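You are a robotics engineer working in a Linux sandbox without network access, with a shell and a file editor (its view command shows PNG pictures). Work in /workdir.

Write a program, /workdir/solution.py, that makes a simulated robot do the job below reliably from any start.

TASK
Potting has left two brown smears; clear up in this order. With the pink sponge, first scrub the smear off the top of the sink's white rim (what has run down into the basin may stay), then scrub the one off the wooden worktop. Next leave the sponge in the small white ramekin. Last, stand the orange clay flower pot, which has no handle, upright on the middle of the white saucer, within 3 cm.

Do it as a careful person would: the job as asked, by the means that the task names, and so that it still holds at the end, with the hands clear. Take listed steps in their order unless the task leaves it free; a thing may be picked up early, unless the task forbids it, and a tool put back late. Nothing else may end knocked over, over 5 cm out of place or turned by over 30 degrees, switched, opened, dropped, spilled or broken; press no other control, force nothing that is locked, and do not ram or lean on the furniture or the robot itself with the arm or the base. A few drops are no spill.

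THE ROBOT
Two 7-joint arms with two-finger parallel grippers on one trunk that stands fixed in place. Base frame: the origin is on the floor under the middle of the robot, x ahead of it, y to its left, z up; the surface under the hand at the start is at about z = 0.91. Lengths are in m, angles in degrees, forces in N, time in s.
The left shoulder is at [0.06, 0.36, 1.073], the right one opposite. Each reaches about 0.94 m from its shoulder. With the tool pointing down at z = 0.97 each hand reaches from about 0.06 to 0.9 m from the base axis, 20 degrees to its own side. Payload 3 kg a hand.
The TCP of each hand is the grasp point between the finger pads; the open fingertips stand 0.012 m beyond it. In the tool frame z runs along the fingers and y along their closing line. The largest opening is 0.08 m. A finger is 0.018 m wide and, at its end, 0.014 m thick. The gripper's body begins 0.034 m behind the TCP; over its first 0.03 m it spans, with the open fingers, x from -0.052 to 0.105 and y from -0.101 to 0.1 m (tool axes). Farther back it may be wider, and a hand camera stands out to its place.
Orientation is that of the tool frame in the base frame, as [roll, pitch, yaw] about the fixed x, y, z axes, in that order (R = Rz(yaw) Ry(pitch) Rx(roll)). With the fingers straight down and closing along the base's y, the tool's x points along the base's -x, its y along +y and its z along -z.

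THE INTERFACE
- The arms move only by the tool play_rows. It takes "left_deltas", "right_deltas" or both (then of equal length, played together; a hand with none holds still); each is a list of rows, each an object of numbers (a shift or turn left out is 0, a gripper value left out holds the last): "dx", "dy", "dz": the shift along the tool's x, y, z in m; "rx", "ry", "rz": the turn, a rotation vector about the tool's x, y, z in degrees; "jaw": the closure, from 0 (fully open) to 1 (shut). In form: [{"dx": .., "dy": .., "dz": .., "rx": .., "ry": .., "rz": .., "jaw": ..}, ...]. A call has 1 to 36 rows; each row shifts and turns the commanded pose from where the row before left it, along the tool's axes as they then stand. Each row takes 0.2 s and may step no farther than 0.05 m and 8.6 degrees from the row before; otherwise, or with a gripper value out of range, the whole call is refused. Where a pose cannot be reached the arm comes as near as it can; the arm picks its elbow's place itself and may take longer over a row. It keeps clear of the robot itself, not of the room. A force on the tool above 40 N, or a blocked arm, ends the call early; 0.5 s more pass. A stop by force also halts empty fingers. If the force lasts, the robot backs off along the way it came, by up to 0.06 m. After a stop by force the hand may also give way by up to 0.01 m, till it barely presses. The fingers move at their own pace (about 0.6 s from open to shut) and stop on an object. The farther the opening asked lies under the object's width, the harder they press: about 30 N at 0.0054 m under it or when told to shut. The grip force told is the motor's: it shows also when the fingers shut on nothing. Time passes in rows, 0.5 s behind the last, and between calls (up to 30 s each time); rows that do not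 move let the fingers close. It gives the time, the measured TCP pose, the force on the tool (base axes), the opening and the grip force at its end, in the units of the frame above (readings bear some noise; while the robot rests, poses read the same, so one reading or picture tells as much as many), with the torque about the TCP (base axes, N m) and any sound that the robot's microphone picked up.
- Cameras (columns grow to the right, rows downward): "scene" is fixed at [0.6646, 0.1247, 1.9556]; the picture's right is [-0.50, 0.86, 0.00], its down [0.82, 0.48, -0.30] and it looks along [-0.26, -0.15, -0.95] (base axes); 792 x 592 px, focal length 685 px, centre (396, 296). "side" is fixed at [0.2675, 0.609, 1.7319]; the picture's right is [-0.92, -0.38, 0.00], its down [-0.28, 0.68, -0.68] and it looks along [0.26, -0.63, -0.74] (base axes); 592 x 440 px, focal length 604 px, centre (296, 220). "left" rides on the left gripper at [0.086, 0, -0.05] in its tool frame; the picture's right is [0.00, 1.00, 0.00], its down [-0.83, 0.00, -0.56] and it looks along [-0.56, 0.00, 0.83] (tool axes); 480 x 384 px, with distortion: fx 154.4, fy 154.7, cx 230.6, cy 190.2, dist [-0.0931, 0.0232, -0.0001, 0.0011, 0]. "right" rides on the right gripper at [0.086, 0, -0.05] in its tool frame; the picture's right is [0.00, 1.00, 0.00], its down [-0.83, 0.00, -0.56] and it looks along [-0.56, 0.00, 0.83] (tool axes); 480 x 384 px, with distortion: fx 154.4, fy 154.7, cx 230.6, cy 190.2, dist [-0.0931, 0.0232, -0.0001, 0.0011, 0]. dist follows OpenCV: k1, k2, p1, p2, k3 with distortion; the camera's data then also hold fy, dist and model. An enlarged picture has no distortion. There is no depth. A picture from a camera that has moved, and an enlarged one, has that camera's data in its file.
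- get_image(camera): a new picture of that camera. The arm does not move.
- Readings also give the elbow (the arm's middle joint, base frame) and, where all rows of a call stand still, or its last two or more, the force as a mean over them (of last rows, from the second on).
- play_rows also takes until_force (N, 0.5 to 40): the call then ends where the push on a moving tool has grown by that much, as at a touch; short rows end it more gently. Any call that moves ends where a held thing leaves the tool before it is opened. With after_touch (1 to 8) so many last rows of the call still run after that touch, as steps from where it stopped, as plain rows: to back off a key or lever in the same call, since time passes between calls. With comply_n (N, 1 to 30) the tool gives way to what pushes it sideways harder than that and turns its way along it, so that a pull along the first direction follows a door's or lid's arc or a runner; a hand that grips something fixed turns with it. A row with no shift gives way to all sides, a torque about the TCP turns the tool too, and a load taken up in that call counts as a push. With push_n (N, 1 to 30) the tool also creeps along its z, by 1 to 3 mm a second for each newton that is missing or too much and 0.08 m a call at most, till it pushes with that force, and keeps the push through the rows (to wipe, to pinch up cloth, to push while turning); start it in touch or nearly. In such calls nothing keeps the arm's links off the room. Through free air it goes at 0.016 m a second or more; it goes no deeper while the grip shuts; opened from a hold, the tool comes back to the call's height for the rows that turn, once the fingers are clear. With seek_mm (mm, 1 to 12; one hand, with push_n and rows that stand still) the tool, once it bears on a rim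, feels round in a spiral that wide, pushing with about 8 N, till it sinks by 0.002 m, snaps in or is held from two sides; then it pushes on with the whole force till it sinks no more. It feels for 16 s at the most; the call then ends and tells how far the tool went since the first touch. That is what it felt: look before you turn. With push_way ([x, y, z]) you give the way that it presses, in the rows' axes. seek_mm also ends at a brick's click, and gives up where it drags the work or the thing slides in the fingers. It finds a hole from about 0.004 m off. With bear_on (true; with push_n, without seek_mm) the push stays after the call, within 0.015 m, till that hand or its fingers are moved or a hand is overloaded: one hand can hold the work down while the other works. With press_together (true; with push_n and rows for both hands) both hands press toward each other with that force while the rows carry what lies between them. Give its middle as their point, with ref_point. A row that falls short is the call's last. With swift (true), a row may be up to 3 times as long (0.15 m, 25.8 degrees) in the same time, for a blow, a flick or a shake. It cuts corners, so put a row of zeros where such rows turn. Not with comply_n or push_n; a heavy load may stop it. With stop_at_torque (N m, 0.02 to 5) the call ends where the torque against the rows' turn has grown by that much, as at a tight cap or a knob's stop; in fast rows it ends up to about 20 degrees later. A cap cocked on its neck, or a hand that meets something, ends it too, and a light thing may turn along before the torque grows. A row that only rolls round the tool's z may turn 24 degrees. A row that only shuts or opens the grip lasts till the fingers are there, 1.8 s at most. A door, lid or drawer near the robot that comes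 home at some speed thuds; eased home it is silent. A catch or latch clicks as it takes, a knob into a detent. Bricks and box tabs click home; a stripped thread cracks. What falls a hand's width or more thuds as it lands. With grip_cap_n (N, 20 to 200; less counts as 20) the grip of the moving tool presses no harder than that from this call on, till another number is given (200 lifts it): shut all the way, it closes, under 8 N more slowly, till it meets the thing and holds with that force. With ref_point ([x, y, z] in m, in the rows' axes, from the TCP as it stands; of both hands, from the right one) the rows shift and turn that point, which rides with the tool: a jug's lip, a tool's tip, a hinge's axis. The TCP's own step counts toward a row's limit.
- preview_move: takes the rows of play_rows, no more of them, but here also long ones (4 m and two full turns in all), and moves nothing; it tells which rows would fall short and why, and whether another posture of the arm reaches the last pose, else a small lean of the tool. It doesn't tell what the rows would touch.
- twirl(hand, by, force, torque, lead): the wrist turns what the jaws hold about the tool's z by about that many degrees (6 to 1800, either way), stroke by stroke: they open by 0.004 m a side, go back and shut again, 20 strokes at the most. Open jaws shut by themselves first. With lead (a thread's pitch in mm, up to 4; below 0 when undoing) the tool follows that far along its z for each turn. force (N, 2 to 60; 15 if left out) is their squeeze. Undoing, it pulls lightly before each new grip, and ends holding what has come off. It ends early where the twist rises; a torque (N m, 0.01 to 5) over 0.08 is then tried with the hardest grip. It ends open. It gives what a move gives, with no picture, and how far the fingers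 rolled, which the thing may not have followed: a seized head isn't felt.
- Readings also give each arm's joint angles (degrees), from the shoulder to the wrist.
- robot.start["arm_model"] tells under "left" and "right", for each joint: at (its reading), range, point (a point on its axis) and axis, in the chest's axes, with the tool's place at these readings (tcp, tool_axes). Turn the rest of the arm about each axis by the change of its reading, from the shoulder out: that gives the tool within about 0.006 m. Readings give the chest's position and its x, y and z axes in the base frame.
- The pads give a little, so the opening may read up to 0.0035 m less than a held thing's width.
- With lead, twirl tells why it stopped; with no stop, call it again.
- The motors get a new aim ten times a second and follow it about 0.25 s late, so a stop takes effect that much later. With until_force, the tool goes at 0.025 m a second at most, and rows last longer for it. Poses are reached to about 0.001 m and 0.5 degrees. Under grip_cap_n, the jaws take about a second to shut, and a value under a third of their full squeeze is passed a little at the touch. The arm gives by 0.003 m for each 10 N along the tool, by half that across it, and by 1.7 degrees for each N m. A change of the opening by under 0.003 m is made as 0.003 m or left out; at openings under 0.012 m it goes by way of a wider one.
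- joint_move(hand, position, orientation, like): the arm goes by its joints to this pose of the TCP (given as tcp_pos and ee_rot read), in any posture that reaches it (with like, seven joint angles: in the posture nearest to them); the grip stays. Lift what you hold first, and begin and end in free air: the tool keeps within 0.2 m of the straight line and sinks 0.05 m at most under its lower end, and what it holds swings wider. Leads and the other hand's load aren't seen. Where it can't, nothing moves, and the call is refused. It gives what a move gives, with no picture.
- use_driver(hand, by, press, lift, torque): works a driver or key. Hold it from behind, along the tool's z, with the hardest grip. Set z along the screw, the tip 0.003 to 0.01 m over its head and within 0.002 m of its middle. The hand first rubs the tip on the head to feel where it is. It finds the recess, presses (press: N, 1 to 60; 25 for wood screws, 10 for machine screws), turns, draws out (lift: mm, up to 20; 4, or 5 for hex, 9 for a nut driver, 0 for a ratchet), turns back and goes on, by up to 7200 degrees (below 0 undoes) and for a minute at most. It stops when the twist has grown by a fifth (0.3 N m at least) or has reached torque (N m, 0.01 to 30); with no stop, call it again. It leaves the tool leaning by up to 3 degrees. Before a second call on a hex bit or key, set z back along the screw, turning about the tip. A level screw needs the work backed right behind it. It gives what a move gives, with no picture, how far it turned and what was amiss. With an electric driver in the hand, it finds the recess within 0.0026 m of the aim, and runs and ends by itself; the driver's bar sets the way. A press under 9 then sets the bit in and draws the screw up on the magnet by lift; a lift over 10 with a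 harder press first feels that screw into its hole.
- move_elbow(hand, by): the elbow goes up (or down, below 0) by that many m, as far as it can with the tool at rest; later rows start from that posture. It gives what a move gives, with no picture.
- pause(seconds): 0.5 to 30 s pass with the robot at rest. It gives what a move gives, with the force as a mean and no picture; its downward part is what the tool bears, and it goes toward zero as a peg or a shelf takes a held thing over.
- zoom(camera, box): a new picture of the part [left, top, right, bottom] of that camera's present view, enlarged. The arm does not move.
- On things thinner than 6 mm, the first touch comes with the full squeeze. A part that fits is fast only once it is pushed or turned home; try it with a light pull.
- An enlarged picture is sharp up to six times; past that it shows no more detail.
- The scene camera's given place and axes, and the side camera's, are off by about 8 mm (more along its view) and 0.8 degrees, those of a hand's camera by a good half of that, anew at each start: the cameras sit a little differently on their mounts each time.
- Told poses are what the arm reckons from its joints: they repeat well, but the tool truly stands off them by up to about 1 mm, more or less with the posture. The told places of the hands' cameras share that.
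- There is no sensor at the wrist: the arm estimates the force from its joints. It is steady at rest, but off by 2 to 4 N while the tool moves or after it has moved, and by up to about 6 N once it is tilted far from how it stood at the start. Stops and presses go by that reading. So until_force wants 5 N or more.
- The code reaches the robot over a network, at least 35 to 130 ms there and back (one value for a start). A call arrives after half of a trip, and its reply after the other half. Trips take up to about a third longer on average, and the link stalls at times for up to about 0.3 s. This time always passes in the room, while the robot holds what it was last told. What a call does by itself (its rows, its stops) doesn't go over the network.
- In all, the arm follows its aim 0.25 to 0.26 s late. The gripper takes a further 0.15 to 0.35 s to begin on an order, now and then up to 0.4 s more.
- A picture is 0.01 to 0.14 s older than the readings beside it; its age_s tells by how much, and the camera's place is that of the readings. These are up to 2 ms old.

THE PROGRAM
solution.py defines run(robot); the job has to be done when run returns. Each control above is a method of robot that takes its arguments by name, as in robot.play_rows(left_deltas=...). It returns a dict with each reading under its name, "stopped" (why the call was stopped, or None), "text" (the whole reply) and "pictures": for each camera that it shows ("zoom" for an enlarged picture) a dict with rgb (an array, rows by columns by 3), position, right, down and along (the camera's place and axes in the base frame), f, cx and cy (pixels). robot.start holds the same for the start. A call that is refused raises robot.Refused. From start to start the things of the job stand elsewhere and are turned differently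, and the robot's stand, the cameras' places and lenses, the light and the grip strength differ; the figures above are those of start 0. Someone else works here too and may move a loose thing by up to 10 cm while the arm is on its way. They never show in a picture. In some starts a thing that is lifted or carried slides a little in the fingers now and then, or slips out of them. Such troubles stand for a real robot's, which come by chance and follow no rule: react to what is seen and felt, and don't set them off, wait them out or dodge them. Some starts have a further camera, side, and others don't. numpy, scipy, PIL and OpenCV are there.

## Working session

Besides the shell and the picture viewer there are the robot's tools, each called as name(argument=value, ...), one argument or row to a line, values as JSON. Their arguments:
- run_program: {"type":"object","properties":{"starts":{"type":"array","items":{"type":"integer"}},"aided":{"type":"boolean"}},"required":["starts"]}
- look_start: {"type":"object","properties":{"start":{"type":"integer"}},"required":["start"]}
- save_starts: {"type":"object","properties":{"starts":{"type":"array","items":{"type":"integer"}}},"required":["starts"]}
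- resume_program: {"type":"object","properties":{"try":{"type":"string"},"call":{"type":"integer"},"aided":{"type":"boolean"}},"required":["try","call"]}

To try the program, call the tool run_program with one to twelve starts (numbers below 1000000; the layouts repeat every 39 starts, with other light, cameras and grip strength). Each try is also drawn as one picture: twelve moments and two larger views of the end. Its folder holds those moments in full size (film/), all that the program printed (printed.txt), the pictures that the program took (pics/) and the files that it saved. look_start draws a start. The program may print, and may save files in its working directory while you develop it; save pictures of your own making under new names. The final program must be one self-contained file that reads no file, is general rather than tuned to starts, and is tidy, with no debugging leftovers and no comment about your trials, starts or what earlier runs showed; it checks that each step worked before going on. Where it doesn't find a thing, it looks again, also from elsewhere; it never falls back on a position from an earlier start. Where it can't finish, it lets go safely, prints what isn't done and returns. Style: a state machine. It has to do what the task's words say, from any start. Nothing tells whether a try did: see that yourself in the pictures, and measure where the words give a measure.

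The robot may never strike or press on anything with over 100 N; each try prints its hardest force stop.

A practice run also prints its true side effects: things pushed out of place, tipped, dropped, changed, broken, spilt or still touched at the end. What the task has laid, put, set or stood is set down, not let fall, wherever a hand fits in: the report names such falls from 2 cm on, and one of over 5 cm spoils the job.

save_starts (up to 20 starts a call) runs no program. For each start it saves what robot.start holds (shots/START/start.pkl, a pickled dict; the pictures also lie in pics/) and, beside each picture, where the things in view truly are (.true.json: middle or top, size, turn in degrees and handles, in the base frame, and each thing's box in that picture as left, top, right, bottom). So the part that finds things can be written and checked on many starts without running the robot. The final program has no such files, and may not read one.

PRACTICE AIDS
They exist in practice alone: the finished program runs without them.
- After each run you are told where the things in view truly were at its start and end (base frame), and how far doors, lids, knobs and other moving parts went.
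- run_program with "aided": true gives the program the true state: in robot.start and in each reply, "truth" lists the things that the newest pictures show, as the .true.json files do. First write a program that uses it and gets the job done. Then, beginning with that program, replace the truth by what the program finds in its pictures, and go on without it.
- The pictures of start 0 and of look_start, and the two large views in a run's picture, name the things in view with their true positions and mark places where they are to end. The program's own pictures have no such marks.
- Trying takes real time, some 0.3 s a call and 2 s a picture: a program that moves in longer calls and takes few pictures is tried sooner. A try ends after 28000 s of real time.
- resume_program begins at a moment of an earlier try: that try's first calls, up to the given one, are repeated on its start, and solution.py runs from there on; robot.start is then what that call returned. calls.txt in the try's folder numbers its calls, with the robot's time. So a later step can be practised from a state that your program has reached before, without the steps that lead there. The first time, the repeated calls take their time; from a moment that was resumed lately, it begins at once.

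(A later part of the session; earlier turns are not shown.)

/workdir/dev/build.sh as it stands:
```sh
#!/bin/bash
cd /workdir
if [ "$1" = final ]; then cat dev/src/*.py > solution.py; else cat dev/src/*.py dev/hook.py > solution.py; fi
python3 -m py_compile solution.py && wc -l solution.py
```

```bash
cd /workdir; sed -n 1,340p dev/src/g_job.py
```

```text
# ---------------------------------------------------------------- the job

class State(Enum):
    CLEAR_THE_WAY = auto()
    SURVEY = auto()
    FIND_AGAIN = auto()
    TAKE_SPONGE = auto()
    LAY_SPONGE_DOWN = auto()
    TOPPLE_SPONGE = auto()
    SCRUB_RIM = auto()
    SCRUB_WORKTOP = auto()
    LEAVE_SPONGE = auto()
    PRESS_SPONGE_IN = auto()
    CHECK_SPONGE = auto()
    FIND_POT = auto()
    TAKE_POT = auto()
    SET_POT_ASIDE = auto()
    STAND_POT = auto()
    CHECK_POT = auto()
    RECOVER = auto()
    FINISH = auto()


class Step(Enum):
    RIM = "scrub the smear off the sink's rim"
    WORKTOP = "scrub the smear off the worktop"
    SPONGE = "leave the sponge in the ramekin"
    POT = "stand the flower pot on the saucer"


# What the hand holds: points on it in the tool frame, and the pixels that it covers in the picture.
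Load = namedtuple("Load", "colour points pixels")

LEFT_REST = pose((0.32, 0.45), 1.30, 0)
RIGHT_REST = pose((0.40, -0.20), 1.22, 0)
SURVEY_POSES = np.array([pose((0.40, -0.22), 1.21, 0), pose((0.62, -0.08), 1.21, 0), pose((0.64, -0.04), 1.19, -90),
                         pose((0.48, -0.10), 1.19, -90), pose((0.38, 0.0), 1.19, -90), pose((0.38, 0.0), 1.19, 0)])

SPONGE_GRIP_HEIGHT = 0.026  # of the TCP over what the flat sponge lies on
SPONGE_HANG = 0.029  # from the TCP down to the held sponge's underside
SPONGE_SQUEEZED = 0.024
SCRUB_HEIGHT = 0.022
LIP = WORKTOP + RAMEKIN.height
PRESSED_IN = LIP - 0.006
PRESS_OFFSET = 0.014
POT_LEANS = (22, 30)
POT_WALL = 0.0425  # radius of the middle of the wall
POT_GRIP_DEPTH = 0.011
POT_OPENING = 0.036
POT_OFF_MIDDLE = 0.012  # at most, so that it stands on the saucer's flat floor
MOST_VISITS = 8


class Job:
    """The state machine. Each state is a method of its name that returns the next state."""

    def __init__(self, robot):
        self.robot = robot
        self.arm = Arm(robot, "right")
        self.visits = Counter()
        self.done, self.doubted = set(), set()
        self.room = self.mount = self.wood = self.scene_mount = self.scene_wood = None
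        self.watched = [POT, RAMEKIN, SAUCER]
        self.sponge = self.rim_smear = self.worktop_smear = self.to_scrub = None
        self.load = self.load_width = None
        self.grip_fit_for_work = self.pot_in_the_way = False
        self.high_end = self.pot = None

    def run(self):
        state = State.CLEAR_THE_WAY
        while state is not State.FINISH:
            self.visits[state] += 1
            if self.visits[state] > MOST_VISITS * (3 if state is State.RECOVER else 1):
                print(f"giving up at {state.name}")
                break
            print(state.name)
            try:
                if self.room and state is not State.RECOVER:
                    self.watch()
                state = getattr(self, state.name.lower())()
            except (Setback, self.robot.Refused) as trouble:
                print(f"  setback: {trouble}")
                state = State.RECOVER
        self.finish()

    def next_state(self):
        """The state that the job's first open step calls for."""
        step = next((step for step in Step if step not in self.done | self.doubted), None)
        if self.to_scrub is None:
            return State.SURVEY
        if step is None:
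            return State.FINISH
        if self.room.astray:
            return State.FIND_AGAIN
        if self.carried():
            return State.SET_POT_ASIDE if self.pot_in_the_way else State.STAND_POT
        if step is Step.POT or self.pot_in_the_way:
            return State.LAY_SPONGE_DOWN if self.load else State.FIND_POT
        if not self.load:
            return State.TAKE_SPONGE if self.high_end is None else State.CHECK_SPONGE
        if not self.grip_fit_for_work:
            return State.LAY_SPONGE_DOWN
        return {Step.RIM: State.SCRUB_RIM, Step.WORKTOP: State.SCRUB_WORKTOP, Step.SPONGE: State.LEAVE_SPONGE}[step]

    # ------------------------------------------------------------ looking

    def picture(self):
        return View(self.robot.get_image(camera="right")["pictures"]["right"], self.arm.opening)

    def glance(self):
        return self.picture().interpret(self.mount, self.wood)

    def watch(self):
        """It is a setback if the scene camera shows that a thing has left its place."""
        view = View(self.robot.get_image(camera="scene")["pictures"]["scene"]).interpret(self.scene_mount, self.scene_wood)
        for kind in self.watched:
            if not self.room.astray and kind not in self.carried() and self.room.vacated(kind, view):
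                self.room.astray = kind
                raise Setback(f"the {kind.name} has left its place")

    def look(self):
        """A new view from the hand, once the load and the things round it are checked."""
        view = self.glance()
        if self.load:
            self.check_load(view)
        self.watch()
        return view

    def check_load(self, view):
        """Note if the load has slid in the fingers; it is a setback if it has left them."""
        pixels = view.near_side(self.load.colour)
        overlap = np.sum(pixels & self.load.pixels) / max(np.sum(pixels | self.load.pixels), 1)
        self.dbg = overlap
        if self.carried():
            self.room.things[POT] = self.hanging_pot().foot[:2]
        if overlap < 0.2 or not self.arm.presses or self.arm.opening < 0.001:
            self.room.astray = POT if self.carried() else self.room.astray
            self.load = None
            raise Setback("the load has slipped out")
        if self.carried():
            self.note_hang(view)
        elif overlap < 0.87:
            self.grip_fit_for_work = False

    def view_from_above(self, target, height, unlike=()):
        """Bring the camera over a point, or as nearly as the arm reaches, at a yaw unlike the given ones, and look."""
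        options = []
        for yaw, lean, short in itertools.product(yaws_like(self.room.yaw, 30), (0, 15, 30), (0.02, 0.06, 0.10, 0.14)):
            option = pose(target, WORKTOP, yaw, lean)
            option[:3] -= tool_axes(option) @ (CAMERA[0] - short, 0, height - WORKTOP)
            options.append(option)
        options = np.array(options)
        lowest, = self.room.lowest(options, self.body(), self.room.heights(self.carried()), [0.02])
        lift = np.maximum(lowest - options[:, 2], 0)
        options[:, 2] += lift
        cameras = options[:, :3] + tool_axes(options) @ CAMERA
        cost = (3 * lift + 20 * overreach(options) + distance(cameras, target) + 0.002 * options[:, 4]
                + 0.0004 * np.abs(options[:, 3] - self.arm.pose[3]) + 0.0004 * np.abs(options[:, 3] + 60))
        for yaw in unlike:
            cost += 0.3 * (np.abs(options[:, 3] - yaw) < 50)
        self.travel(options[np.argmin(cost)])
        return self.look()

    def locate(self, kind, view=None):
        """Where a round thing is now: from the given view if that shows it, else from ever higher ones."""
        yaws = []
        for height in (None, WORKTOP + kind.height + 0.07, 1.13, 1.2):
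            if height:
                view = self.view_from_above(self.room.things[kind], height, yaws)
                yaws.append(self.arm.pose[3])
            found = view and self.room.sight(kind, [view], self.room.things[kind] if len(yaws) < 3 else None)
            if found is not None:
                self.room.things[kind] = found
                if kind is self.room.astray:
                    self.room.astray = None
                return found
        raise NotFound(kind.name)

    def locate_sponge(self):
        """Where the sponge lies now; unless it is plainly flat on the worktop, two views have to agree."""
        views, yaws = [], []
        in_basin = self.room.place(self.room.measure(self.sponge.centre)[0], 0.1)
        for target, height in ((None, 1.04), (None, 1.08), (in_basin, 1.12), (None, 1.2), (in_basin, 1.2)):
            views.append(self.view_from_above(self.sponge.centre if target is None else target, height, yaws[-1:]))
            yaws.append(self.arm.pose[3])
            alone = fit_sponge(views[-1:], self.room.floors_near)
            if alone is None:
                views.pop()
                continue
            self.sponge = fit_sponge(views[-2:], self.room.floors_near) or alone
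            if len(views) > 1 or lies_flat(self.sponge):
                return self.sponge
        raise NotFound("sponge")

    # ------------------------------------------------------------ moving

    def carried(self):
        return (POT,) if self.load and self.load.colour == "clay" else ()

    def body(self):
        hand = hand_points(self.arm.opening)
        return np.concatenate([hand, self.load.points]) if self.load else hand

    def choose(self, options, worth, body, floor, without=()):
        """The index of the best option (a row of poses) by its worth and its clearance.

        It is a setback if none keeps clear; if only the pot hinders, that has to make way.
        """
        def merit(absent):
            clearance = self.room.clearance(options, body, floor, absent).min(axis=-1)
            return np.minimum(clearance, 0.012) + worth - 3 * overreach(options).max(axis=-1)

        merits = merit(without)
        if not np.isfinite(merits.max()):
            self.pot_in_the_way |= POT not in without and np.isfinite(merit((*without, POT)).max())
            raise Setback("there is no room for the hand")
        return np.argmax(merits)

    def move(self, waypoints, step, **options):
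        """Move through the waypoints; a stop or a miss is a setback."""
        stopped = self.arm.move(waypoints, step, **options)
        if self.load and self.load.colour == "pink":
            self.sponge = self.sponge._replace(centre=self.arm.pose[:3])
        if stopped:
            raise Setback(stopped)
        if np.linalg.norm((self.arm.pose - waypoints[-1])[:3]) > 0.012:
            raise Setback("the hand did not get to its place")

    def travel(self, goal):
        """Go to the goal, or to just as far above it as keeps everything clear; the pot is watched on the way."""
        heights = self.room.heights(self.carried())
        if self.carried() and self.pot_in_the_way:
            under_sponge = self.room.grid.distance(self.sponge.centre) < 0.04
            heights[under_sponge] = np.maximum(heights[under_sponge], WORKTOP + self.sponge.size[2])
        if self.carried():
            path = self.room.route(self.arm.pose, goal, self.body(), heights, 0.02, stay_low=True)
            hung = pot_ends(self.load.points)
            for leg in np.array_split(path, len(path) // 5 + 1):
                self.move(leg, 0.025)
                self.check_load(self.glance())
                if np.abs(pot_ends(self.load.points) - hung).max() > 0.01:
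                    raise Setback("the pot has slid in the fingers")
        elif self.load:
            self.move(self.room.route(self.arm.pose, goal, self.body(), heights, 0.015, stay_low=True), 0.025)
        else:
            path = self.room.route(self.arm.pose, goal, self.body(), heights, 0.024, stay_low=False)
            self.move([*path[:-1:2], path[-1]], 0.045)

    def lower_to(self, goal):
        """Line up over the goal, then go straight down; gently, in case something is under the hand."""
        self.move([pose(goal, self.arm.pose[2], *goal[3:]), goal], 0.004, until_force=15)

    def rise(self, by):
        self.move([raised(self.arm.pose, by)], 0.01)

    def set_down(self, surface):
        """Lower the load till it rests on the surface, and let go of it."""
        gap = self.arm.to_base(self.load.points)[:, 2].min() - surface
        if self.carried():
            resting = raised(self.arm.pose, -gap)
            self.arm.move([raised(resting, min(gap, 0.02))], 0.008)
            for _ in range(3):
                self.arm.move([raised(resting, -0.008)], 0.0015, until_force=5)
                if self.arm.pose[2] < resting[2] + 0.005:
                    break
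            self.room.things[POT] = self.arm.to_base(self.load.points).mean(axis=0)[:2]
            opening = POT_OPENING
        else:
            self.arm.move([raised(self.arm.pose, -gap - 0.002)], 0.006)
            self.sponge = self.sponge._replace(centre=self.arm.to_base(self.load.points).mean(axis=0))
            opening = min(self.load_width + 0.016, FULL_OPENING)
        self.load = None
        self.arm.set_opening(opening, rows=4)
        self.rise(0.04)

    # ------------------------------------------------------------ states: getting ready

    def clear_the_way(self):
        left = Arm(self.robot, "left")
        left.move([pose(left.pose[:2] - (0.05, 0), LEFT_REST[2], *left.pose[3:]), LEFT_REST], 0.045)
        self.arm.move([pose(self.arm.pose, max(self.arm.pose[2], 1.25), *self.arm.pose[3:])], 0.045)
        return State.SURVEY

    def survey(self):
        """Look over the worktop from all round; each further try looks from other places."""
        tries = self.visits[State.SURVEY] - 1
        views = []
        for stop in SURVEY_POSES + [*(0.04 * min(tries, 1) * heading(135 * tries)), 0.01 * tries, 0, 0]:
            self.move([stop], 0.045)
            views.append(self.picture())
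        self.wood = wood_tint(views)
        self.mount = calibrate([view.interpret(np.zeros(6), self.wood) for view in views])
        room = Room([view.interpret(self.mount, self.wood) for view in views])
        for kind in (SAUCER, POT, RAMEKIN):
            found = room.sight(kind, views)
            if found is None:
                raise NotFound(kind.name)
            room.things[kind] = found
        self.sponge = fit_sponge(views[-2:], room.floors_near) or fit_sponge(views, room.floors_near)
        if self.sponge is None:
            raise NotFound("sponge")
        self.rim_smear, _ = room.rim_smear(views, room.front, room.back - Room.LEDGE, 0.15)
        self.worktop_smear = room.worktop_smear(views)
        if len(self.rim_smear) < 10 or len(self.worktop_smear) < 30:
            raise NotFound("smear")
        flat = room.grid.distance(self.sponge.centre) < 0.055
        flat[room.grid.index(self.worktop_smear)] = True
        room.carve(views, ndimage.binary_dilation(flat, iterations=4))
        scene = View(self.robot.start["pictures"]["scene"])
        self.scene_wood = wood_tint([scene])
        self.scene_mount = room.align(scene.interpret(np.zeros(6), self.scene_wood))
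        self.room = room
        self.to_scrub = {Step.RIM: self.rim_smear, Step.WORKTOP: self.worktop_smear}
        return self.next_state()

    def find_again(self):
        """Find a thing that has left its place. If it is still there, the scene camera cannot judge it."""
        kind = self.room.astray
        before = self.room.things[kind]
        if distance(self.locate(kind), before) < 0.005:
            self.watched = [other for other in self.watched if other is not kind]
        return self.next_state()

    # ------------------------------------------------------------ states: the sponge

    def plan_sponge_grip(self, sponge):
        """The best grip: its pose, the width to grip, the opening to come with, and whether it is fit for work."""
        floor = sponge.centre[2] - sponge.size[2] / 2
        z = floor + max(SPONGE_GRIP_HEIGHT, sponge.size[2] - 0.008)
        widths = sponge.size[[1, 0]]
        openings = np.minimum(widths + (0.012 if lies_flat(sponge) else 0.022), FULL_OPENING)
        side, yaw, shift, lean = np.array([(side, *rest) for side in (0, 1) for rest in itertools.product(
            yaws_like(sponge.yaw + 90 * side, 180), (0, -0.15, 0.15, -0.3, 0.3), (0, 15, 30, -15))]).T
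        side = side.astype(int)
        grips = np.column_stack([at_height(sponge.centre[:2] + heading(yaw) * (shift * sponge.size[side])[:, None], z), yaw, lean])
        hands = np.array([hand_points(opening) for opening in openings])[side, None]
        square = lies_flat(sponge) & (side == 0) & (shift == 0) & (lean == 0)
        worth = 0.01 * square - 0.01 * np.abs(shift) - 0.0001 * np.abs(lean) - 0.00003 * np.abs(yaw + 60)
        best = self.choose(grips[:, None], worth, hands, floor)
```

```bash
cd /workdir; sed -n 341,680p dev/src/g_job.py; cat dev/hook.py; cat dev/lg.sh
```

```text
        return grips[best], widths[side[best]], openings[side[best]], square[best]

    def take_sponge(self):
        sponge = self.locate_sponge()
        if sponge.size[2] > SPONGE[2] and self.room.space()[self.room.grid.index(sponge.centre)] > 0.04:
            return State.TOPPLE_SPONGE
        grip, width, opening, for_work = self.plan_sponge_grip(sponge)
        self.arm.set_opening(opening)
        self.travel(raised(grip, 0.03))
        for stage in (raised(grip, 0.03), grip):
            self.lower_to(stage)
            seen = outline(self.look(), "pink")
            gaps = seen and outline_gaps([seen], sponge_points(*sponge[:3]))
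            self.dbg = gaps
            if seen is None or len(gaps) and np.median(np.abs(gaps)) > 3 + 2 * sponge.misfit:
                raise Setback("the sponge is no longer where it was")
        self.arm.set_opening(SPONGE_SQUEEZED if for_work else 0.75 * width, rows=2)
        lying = sponge_points(*sponge[:3])
        points = self.arm.to_tool(np.concatenate([lying, lying - (0, 0, SPONGE_HANG - SPONGE_GRIP_HEIGHT)]))
        self.rise(0.014)
        pixels = self.glance().near_side("pink")
        if not self.arm.presses or pixels.sum() < 500:
            raise Setback("the fingers did not get the sponge")
        self.load, self.load_width, self.grip_fit_for_work = Load("pink", points, pixels), width, for_work
        return self.next_state()

    def dirt(self):
        """The smears that are still there, each as points in the floor plane."""
        places = {Step.RIM: self.room.place(self.rim_smear, RIM_WIDTH / 2), Step.WORKTOP: self.worktop_smear}
        return [points for step, points in places.items() if step not in self.done]

    def lay_sponge_down(self):
        """Lay the sponge where there is room to take it anew, squarely and by its width."""
        room, here = self.room, self.arm.pose
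        space = np.minimum(room.space(self.dirt()), 0.06)
        if self.pot_in_the_way:
            space += 0.5 * np.minimum(room.grid.distance(room.things[POT]), 0.14)
        across = 0 if self.load_width < SPONGE[0] else 90
        options = []
        for spot, yaw in itertools.product(room.best_spots(space - 0.1 * room.grid.distance(here)), yaws_like(here[3], 15)):
            laying = pose(spot, WORKTOP + SPONGE_GRIP_HEIGHT, yaw, here[4])
            options.extend([laying, pose(spot, laying[2], again)] for again in yaws_like(yaw + across, 180))
        options = np.array(options)
        worth = space[room.grid.index(options[:, 0])] - 0.05 * distance(options[:, 0], here) - 0.00005 * np.abs(options[:, 0, 3] - here[3])
        self.travel(options[self.choose(options, worth, hand_points(FULL_OPENING), WORKTOP), 0])
        self.look()
        self.set_down(WORKTOP)
        return self.next_state()

    def topple_sponge(self):
        """Push the sponge over by its top where it stands on a narrow face."""
        sponge = self.sponge
        pushes = np.array([[pose(sponge.centre[:2] + heading(yaw) * way, WORKTOP + sponge.size[2], yaw) for way in (-0.03, 0.03)]
                           for yaw in yaws_like(sponge.yaw + 90, 180)])
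        pushes = np.concatenate([pushes, pushes[:, ::-1]])
        start, end = pushes[self.choose(pushes, 0, hand_points(0.01), WORKTOP)]
        self.arm.set_opening(0.012)
        self.travel(raised(start, 0.03))
        self.lower_to(start)
        self.move([end], 0.006)
        self.rise(0.03)
        return State.TAKE_SPONGE

    def scrub(self, state, strokes, surface):
        """Press the sponge on at the first pose and scrub through the others; further tries press harder."""
        strokes = np.array(strokes)
        strokes[:, 2] = surface + SCRUB_HEIGHT - 0.001 * min(self.visits[state] - 1, 3)
        self.travel(raised(strokes[0], 0.02))
        self.look()
        if not self.grip_fit_for_work:
            raise Setback("the sponge has slid in the fingers")
        self.lower_to(strokes[0])
        self.move(strokes[1:], 0.0125)
        self.rise(0.02)

    def judge_scrubbing(self, state, step, rest, seen):
        """Go on if the smear is seen to be gone, else note what is left of it."""
        if not len(rest) and seen > 0.9:
            self.done.add(step)
        elif self.visits[state] >= MOST_VISITS - 2:
            self.doubted.add(step)
        elif len(rest):
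            self.to_scrub[step] = rest
        return self.next_state()

    def scrub_rim(self):
        room, along = self.room, self.to_scrub[Step.RIM]
        middle, half = (along.min() + along.max()) / 2, max(np.ptp(along) / 2 + 0.008, 0.025)
        yaw, inward, short = np.array(list(itertools.product(yaws_like(room.yaw - 90, 180), (0, 0.005, 0.01, 0.015), (0, 0.02)))).T
        lanes = np.array([[pose(room.place(way, RIM_WIDTH / 2 + inward[i]), RIM + SCRUB_HEIGHT, yaw[i])
                           for way in np.linspace(middle - half, middle + half - short[i], 5)] for i in range(len(yaw))])
        lane = lanes[self.choose(lanes, -0.9 * inward - 0.5 * short - 0.00003 * np.abs(yaw + 90), self.body(), RIM)]
        self.scrub(State.SCRUB_RIM, [lane[2], *[lane[0], lane[-1]] * 5, lane[1]], RIM)
        start, end = self.rim_smear.min() - 0.035, self.rim_smear.max() + 0.035
        self.travel(pose(room.place((start + end) / 2, -0.05), RIM + 0.055, room.yaw - 90))
        return self.judge_scrubbing(State.SCRUB_RIM, Step.RIM, *room.rim_smear([self.look()], start, end, 0.06))

    def scrub_worktop(self):
        """Scrub to and fro across the sponge's length, in as many lanes as the smear needs."""
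        room, points = self.room, self.to_scrub[Step.WORKTOP]
        patches, worth = [], []
        for yaw, inset in itertools.product(yaws_like(room.yaw, 15), (0.012, 0.022)):
            axes = heading([yaw, yaw + 90])
            low, high = (points @ axes.T).min(axis=0), (points @ axes.T).max(axis=0)
            half = np.maximum((high - low) / 2 + (-inset, 0.004), (0, 0.02))
            patches.append([pose(((low + high) / 2 + half * corner) @ axes, WORKTOP + SCRUB_HEIGHT, yaw)
                            for corner in itertools.product((-1, 1), (-1, 0, 1))])
            overhang = max(room.front + 0.025 - room.measure(patches[-1])[0].min(), 0)
            worth.append(-overhang - 0.4 * inset - 0.00003 * abs(yaw - self.arm.pose[3]))
        first, last = np.split(np.array(patches[self.choose(np.array(patches), np.array(worth), self.body(), WORKTOP)]), 2)
        width = distance(first[1], last[1])
        lanes = np.linspace(first, last, int(width / 0.03 + 0.8) + 1) if width > 0.006 else [(first + last) / 2]
        self.scrub(State.SCRUB_WORKTOP, [stop for lane in lanes for stop in (lane[1], *[lane[0], lane[2]] * 4, lane[1])], WORKTOP)
        view = self.view_from_above(self.worktop_smear.mean(axis=0), WORKTOP + 0.07)
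        rest, seen = room.worktop_rest([view], self.worktop_smear)
        if len(rest) or seen < 0.99:
            other = self.view_from_above(self.worktop_smear.mean(axis=0), WORKTOP + 0.09, [self.arm.pose[3]])
            rest, seen = room.worktop_rest([view, other], self.worktop_smear)
        return self.judge_scrubbing(State.SCRUB_WORKTOP, Step.WORKTOP, rest, seen)

    def leave_sponge(self):
        """Lower the sponge into the ramekin's mouth and open there: inside, the fingers have no room to open.

        The sponge is longer than the ramekin is wide. Set a little forward, it stays up at its far end.
        """
        options = np.array([[pose(self.room.things[RAMEKIN] + way * heading(yaw), PRESSED_IN, yaw, lean) for way in (0, PRESS_OFFSET)]
                            for yaw in yaws_like(self.room.yaw, 15) for lean in (0, 8, 16)])
        worth = -0.001 * options[:, 0, 4] - 0.00003 * np.abs(options[:, 0, 3] + 75)
        yaw, lean = options[self.choose(options, worth, hand_points(0.06), WORKTOP, [RAMEKIN]), 0, 3:]
        release = LIP + FINGERTIP + 0.002
        ahead = 0.003 * heading(yaw)
        self.travel(pose(self.room.things[RAMEKIN] + ahead, release + 0.03, yaw, lean))
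        for z in (release + 0.018, release):
            spot = self.locate(RAMEKIN, self.look()) + ahead
            if not self.grip_fit_for_work or distance(spot, self.arm.pose) > 0.008:
                return self.next_state()
            self.lower_to(pose(spot, z, yaw, lean))
        found = self.room.sight(RAMEKIN, [self.glance()], self.room.things[RAMEKIN])
        if found is not None and distance(found, self.arm.pose) > 0.02:
            self.room.things[RAMEKIN] = found
            raise Setback("the ramekin has moved")
        self.load, self.high_end = None, yaw
        self.arm.set_opening(0.06, rows=5)
        self.move([raised(self.arm.pose, 0.031)], 0.005)
        return State.PRESS_SPONGE_IN

    def press_sponge_in(self):
        """Press the sponge's high end down into the ramekin with the shut fingertips."""
        self.arm.set_opening(0.0)
        aside = PRESS_OFFSET * heading(self.high_end)
        options = np.array([[pose(self.room.things[RAMEKIN] + aside, PRESSED_IN, yaw, lean)]
                            for yaw in yaws_like(self.high_end, 180) for lean in (0, 8, 16, -8)])
        worth = -0.001 * np.abs(options[:, 0, 4]) - 0.0001 * np.abs(options[:, 0, 3] - self.arm.pose[3])
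        press = options[self.choose(options, worth, self.body(), WORKTOP, [RAMEKIN]), 0]
        self.travel(raised(press, 0.05))
        press[:2] = self.locate(RAMEKIN, self.look()) + aside
        if distance(press, self.arm.pose) < 0.008:
            self.lower_to(raised(press, 0.03))
            self.move([press], 0.003)
            self.move([raised(press, 0.05)], 0.008)
        return State.CHECK_SPONGE

    def check_sponge(self):
        """See from above that the sponge lies in the ramekin, and whether an end of it stands out."""
        view = self.view_from_above(self.room.things[RAMEKIN], LIP + 0.07)
        centre = self.locate(RAMEKIN, view)
        seen = outline(view, "pink")
        if seen is None or distance(view.on_plane(seen.slopes, LIP).mean(axis=0), centre) > 0.02:
            self.high_end = None
            return State.TAKE_SPONGE
        edge = view.on_plane(seen.slopes, LIP) - centre
        farthest = edge[np.argmax(np.linalg.norm(edge, axis=1))]
        self.dbg = np.linalg.norm(farthest)
        if np.linalg.norm(farthest) > RAMEKIN.radius and self.visits[State.PRESS_SPONGE_IN] < 3:
            self.high_end += 180 * (farthest @ heading(self.high_end) < 0)
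            return State.PRESS_SPONGE_IN
        self.done.add(Step.SPONGE)
        return self.next_state()

    # ------------------------------------------------------------ states: the pot

    def ease(self, poses):
        """What poses at the pot are worth by their clearance and their reach."""
        clearance = self.room.clearance(poses, hand_points(POT_OPENING), WORKTOP, without=[POT])
        return clearance - 3 * overreach(poses) - 0.2 * overreach(poses, spare=0.04) - 0.00002 * np.abs(poses[:, 3] - 20)

    def standing_pot(self, centre):
        return Pot(at_height(centre, self.room.base(POT, centre)), np.zeros(2), 0.0)

    def pot_grips(self, pot, side, lean):
        """Poses that pinch the pot's wall on one side, leaning against its axis by `lean`, and what each is worth."""
        yaws = yaws_like(0, 10)
        on_wall = at_height(side * POT_WALL * heading(yaws + 90), POT.height - POT_GRIP_DEPTH)
        askew, forward = (np.degrees(heading(yaws + turn) @ pot.tilt) for turn in (0, 90))
        grips = np.column_stack([pot.foot + Rotation.from_rotvec([*pot.tilt, 0]).apply(on_wall), yaws, lean - forward])
        return grips, self.ease(grips) - 0.001 * np.abs(askew)

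    def place_for_pot(self):
        """Where the pot is to go: on the saucer, or aside, away from the work that is still to do."""
        room = self.room
        if not self.pot_in_the_way:
            return room.things[SAUCER]
        work = [room.things[RAMEKIN], self.sponge.centre, *(points.mean(axis=0) for points in self.dirt())]
        apart = np.min([room.grid.distance(point) for point in work], axis=0)
        space = room.space([*self.dirt(), sponge_points(*self.sponge[:3])], without=[POT])
        worth = 4 * np.minimum(space, POT.radius + 0.02) + np.minimum(apart, 0.15) - 0.1 * room.grid.distance(room.things[POT])
        return room.best_spots(worth, 1)[0]

    def find_pot(self):
        self.arm.set_opening(POT_OPENING)
        self.pot = self.standing_pot(self.locate(POT))
        placed = distance(self.pot.foot, self.room.things[SAUCER]) < POT_OFF_MIDDLE and not self.pot_in_the_way
        return State.CHECK_POT if placed else State.TAKE_POT

    def take_pot(self):
        """Pinch the pot's wall so that it can be stood at its place; anew if it is seen to lean on something."""
        pot, placed, plans = self.pot, self.standing_pot(self.place_for_pot()), []
        for side, lean in itertools.product((1, -1), POT_LEANS):
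            grips, worth = self.pot_grips(pot, side, lean)
            there, worth_there = self.pot_grips(placed, side, lean)
            worth -= 0.00003 * np.abs(grips[:, 3] - there[np.argmax(worth_there), 3])
            plans.append((worth.max() + worth_there.max() + 0.002 * side - 0.0001 * lean, grips[np.argmax(worth)]))
        worth, grip = max(plans, key=lambda plan: plan[0])
        if not np.isfinite(worth):
            raise Setback("there is no room to take the pot")
        self.travel(raised(grip, 0.055))
        for over in (0.055, 0.032, 0):
            self.lower_to(raised(grip, over))
            seen = fit_pot(self.look(), pot.foot, pot.tilt)
            self.dbg = seen and (seen.foot, lip_shift(seen, pot), np.degrees(seen.tilt), seen.misfit)
            if seen and seen.misfit < 2.5 and lip_shift(seen, pot) < 0.012:
                continue
            if over and seen and seen.misfit < 1.5 and np.degrees(np.linalg.norm(seen.tilt)) > 8:
                self.pot = seen
                return State.TAKE_POT
            raise Setback("the pot is no longer where it was")
        self.arm.set_opening(0.0, rows=3)
        self.load = Load("clay", self.arm.to_tool(pot_points(pot.foot, pot.tilt)), None)
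        self.rise(0.014)
        if not 0.001 < self.arm.opening < THIN:
            self.load = None
            raise Setback("the fingers did not get the pot's wall")
        self.note_hang(self.glance())
        return self.next_state()

    def hanging_pot(self):
        """The held pot as it was last seen to hang."""
        foot, lip = pot_ends(self.arm.to_base(self.load.points))
        return Pot(foot, np.cross((0, 0, 1), lip - foot)[:2] / POT.height, 0.0)

    def note_hang(self, view):
        """Take note of how the pot hangs in the fingers."""
        pot = self.hanging_pot()
        pot = fit_pot(view, pot.foot, pot.tilt) or pot
        self.dbg = (self.arm.to_tool(pot.foot), np.degrees(pot.tilt), pot.misfit)
        self.load = Load("clay", self.arm.to_tool(pot_points(pot.foot, pot.tilt)), view.near_side("clay"))

    def carry_pot_to(self, place):
        """Bring the pot over the place, at a yaw and lean that suit the arm and hold the pot upright."""
        here = self.arm.pose
        foot, lip = pot_ends(self.load.points)
        options = np.array([pose(place, self.room.base(POT, place), yaw, lean)
                            for yaw in yaws_like(here[3], 10) for lean in here[4] + np.arange(-48, 49, 4)])
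        axes = tool_axes(options)
        options[:, :3] -= axes @ foot
        tilts = np.degrees(np.arccos(np.minimum(axes[:, 2] @ (lip - foot) / POT.height, 1)))
        worth = self.ease(options) - 0.001 * np.maximum(tilts - 5, 0) - 0.00003 * np.abs(options - here)[:, 3:].sum(axis=1)
        if not np.isfinite(worth.max()):
            raise Setback("there is no room to stand the pot")
        self.travel(options[np.argmax(worth)])

    def set_pot_aside(self):
        self.carry_pot_to(self.place_for_pot())
        self.look()
        self.set_down(WORKTOP)
        self.pot_in_the_way = False
        self.locate(POT)
        return self.next_state()

    def stand_pot(self):
        saucer = self.room.things[SAUCER]
        self.carry_pot_to(saucer)
        for gap in (0.012, 0.008):
            centre, foot = self.locate(SAUCER, self.look()), self.hanging_pot().foot
            if distance(centre, saucer) > 0.012 or distance(centre, foot) > 0.03:
                return State.STAND_POT
            lowest = self.arm.to_base(self.load.points)[:, 2].min()
            self.lower_to(self.arm.pose + [*(centre - foot[:2]), WORKTOP + FLOOR_THICKNESS + gap - lowest, 0, 0])
        if distance(self.locate(SAUCER, self.look()), self.hanging_pot().foot) > 0.008:
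            return State.STAND_POT
        self.set_down(WORKTOP + FLOOR_THICKNESS)
        return State.CHECK_POT

    def check_pot(self):
        view = self.view_from_above(self.room.things[SAUCER], WORKTOP + 0.2)
        off = distance(self.locate(SAUCER, view), self.locate(POT, view))
        print(f"  the pot stands {1000 * off:.0f} mm off the saucer's middle")
        if off < POT_OFF_MIDDLE:
            self.done.add(Step.POT)
        return self.next_state()

    # ------------------------------------------------------------ states: trouble and the end

    def recover(self):
        """Take stock after a setback: what is still in the hand, and what is still to do."""
        if self.room:
            self.arm.move([raised(self.arm.pose, 0.01 if self.load else 0.035)], 0.01)
        if self.load:
            self.look()
        return self.next_state()

    def finish(self):
        """Put down whatever is held, take the hand clear, and tell what is not done."""
        try:
            if self.load:
                space = np.minimum(self.room.space(without=self.carried()), 0.1)
                spot, = self.room.best_spots(space - 0.1 * self.room.grid.distance(self.arm.pose), 1)
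                self.travel(pose(spot, WORKTOP, *self.arm.pose[3:]))
                self.set_down(WORKTOP)
            if self.room:
                self.travel(RIGHT_REST)
        except (Setback, self.robot.Refused) as trouble:
            print(f"  setback: {trouble}")
            if self.load:
                self.set_down(float(self.room.floors_near(self.arm.pose).max()))
            self.arm.move([pose(self.arm.pose, RIGHT_REST[2], *self.arm.pose[3:])], 0.02)
        for step in Step:
            print(("done: " if step in self.done else "NOT DONE: ") + step.value)


def lies_flat(sponge):
    """Whether the sponge lies on the worktop on its broad face."""
    return abs(sponge.centre[2] - WORKTOP - SPONGE[2] / 2) < 0.002 and sponge.misfit < 1.8


def run(robot):
    Job(robot).run()


# ---- dev hook (not part of the final file)
import builtins, pickle, traceback, time as _t
np.set_printoptions(precision=4, suppress=True, linewidth=200)
_LOG = open('log.txt', 'w')
_J = [None]; _N = [0]; _T = {}
def _log(*a):
    builtins.print(*a, file=_LOG, flush=True)
def print(*a):
    j = _J[0]; _log('%6.1f' % j.arm.reply['clock'], *a)
def _short(v):
    if isinstance(v, np.ndarray) and v.size > 8: return 'arr%s med|.|=%.3f max=%.3f' % (v.shape, np.median(np.abs(v)), v.max())
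    return str(v).replace('\n', ' ').replace('array', '')
def _setattr(self, k, v):
    if k == 'dbg' and isinstance(v, tuple) and len(v) == 2 and isinstance(v[0], str) and v[1] < .03: return
    if k == 'dbg':
        fr = traceback.extract_stack()[-2]; _log('         dbg', fr.name, _short(v))
        if isinstance(v, np.ndarray) and v.ndim == 2: np.save('map%03d_%s.npy' % (_N[0], fr.name), v.astype(np.float32))
    object.__setattr__(self, k, v)
Job.__setattr__ = _setattr; Room.__setattr__ = _setattr
def _picture(self):
    r = self.robot.get_image(camera='right'); _N[0] += 1
    s = ''
    for t in r.get('truth') or []:
        n = t['name']
        if n in ('pink sponge', 'ramekin', 'flower pot', 'saucer'):
            c = np.array(t['centre'])
            if n not in _T or np.linalg.norm(c - _T[n]) > .0025: s += ' %s%s%s' % (n[-6:], t['centre'], ' tilt %s' % t['tilt'] if t.get('tilt') else '')
            _T[n] = c
    pickle.dump(dict(pic=r['pictures']['right'], read=dict(self.arm.reply, pictures=None, truth=r.get('truth')), mount=self.mount, wood=self.wood), open('v%03d.pkl' % _N[0], 'wb'))
    _log('       pic', _N[0], np.round(self.arm.pose, 3).tolist(), 'op', self.arm.opening, 'gf', self.arm.read('grip_force'), 'F', self.arm.read('force'), 'elb', np.round(self.arm.read('elbow'), 2), s)
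    return View(r['pictures']['right'], self.arm.opening)
Job.picture = _picture
_sight = Room.sight
def _sight2(self, kind, views, near=None):
    f = _sight(self, kind, views, near)
    _log('         sight', kind.name, None if f is None else (np.round(f, 4).tolist(), 'err', np.round((f - _T[kind.name][:2]) * 1000, 1).tolist() if kind.name in _T else ''))
    return f
Room.sight = _sight2
_fs = fit_sponge
def fit_sponge(views, floors):
    f = _fs(views, floors); _log('         sponge', f and (np.round(f.centre, 4).tolist(), round(float(f.yaw), 1), f.size[2], round(float(f.misfit), 2))); return f
_play = Arm.play
def _play2(self, rows, **o):
    s = _play(self, rows, **o)
    if s: _log('         STOP', s, self.pose, self.read('force'), self.opening, self.read('grip_force'))
    return s
Arm.play = _play2
def run(robot):
    _J[0] = Job(robot); t = _t.process_time()
    try: _J[0].run()
    except Exception:
        _log(traceback.format_exc()); builtins.print(traceback.format_exc()[-600:])
    j = _J[0]
    builtins.print('done', sorted(s.name for s in j.done), 'visits', {k.name: v for k, v in j.visits.items() if v > 1}, 'cpu %.0f' % (_t.process_time() - t))
#!/bin/bash
# usage: lg.sh run_dir [from-pattern]   compact log
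sed -n "/${2:-.}/,\$p" $1/log.txt | grep -v "^ *sight saucer\|^ *sight flower\|sponge (\[\|dbg take_sponge\|dbg sight" | sed 's/ elb \[[^]]*\]//; s/; the commanded pose is now the measured one//; s/^ *//; s/  */ /g' | cut -c1-190
```

```bash
cd /workdir; cp -r dev/src dev/src_019; dev/build.sh; ls
```

```text
1552 solution.py
__pycache__
dev
pics
runs
shots
solution.py
start0
view
```

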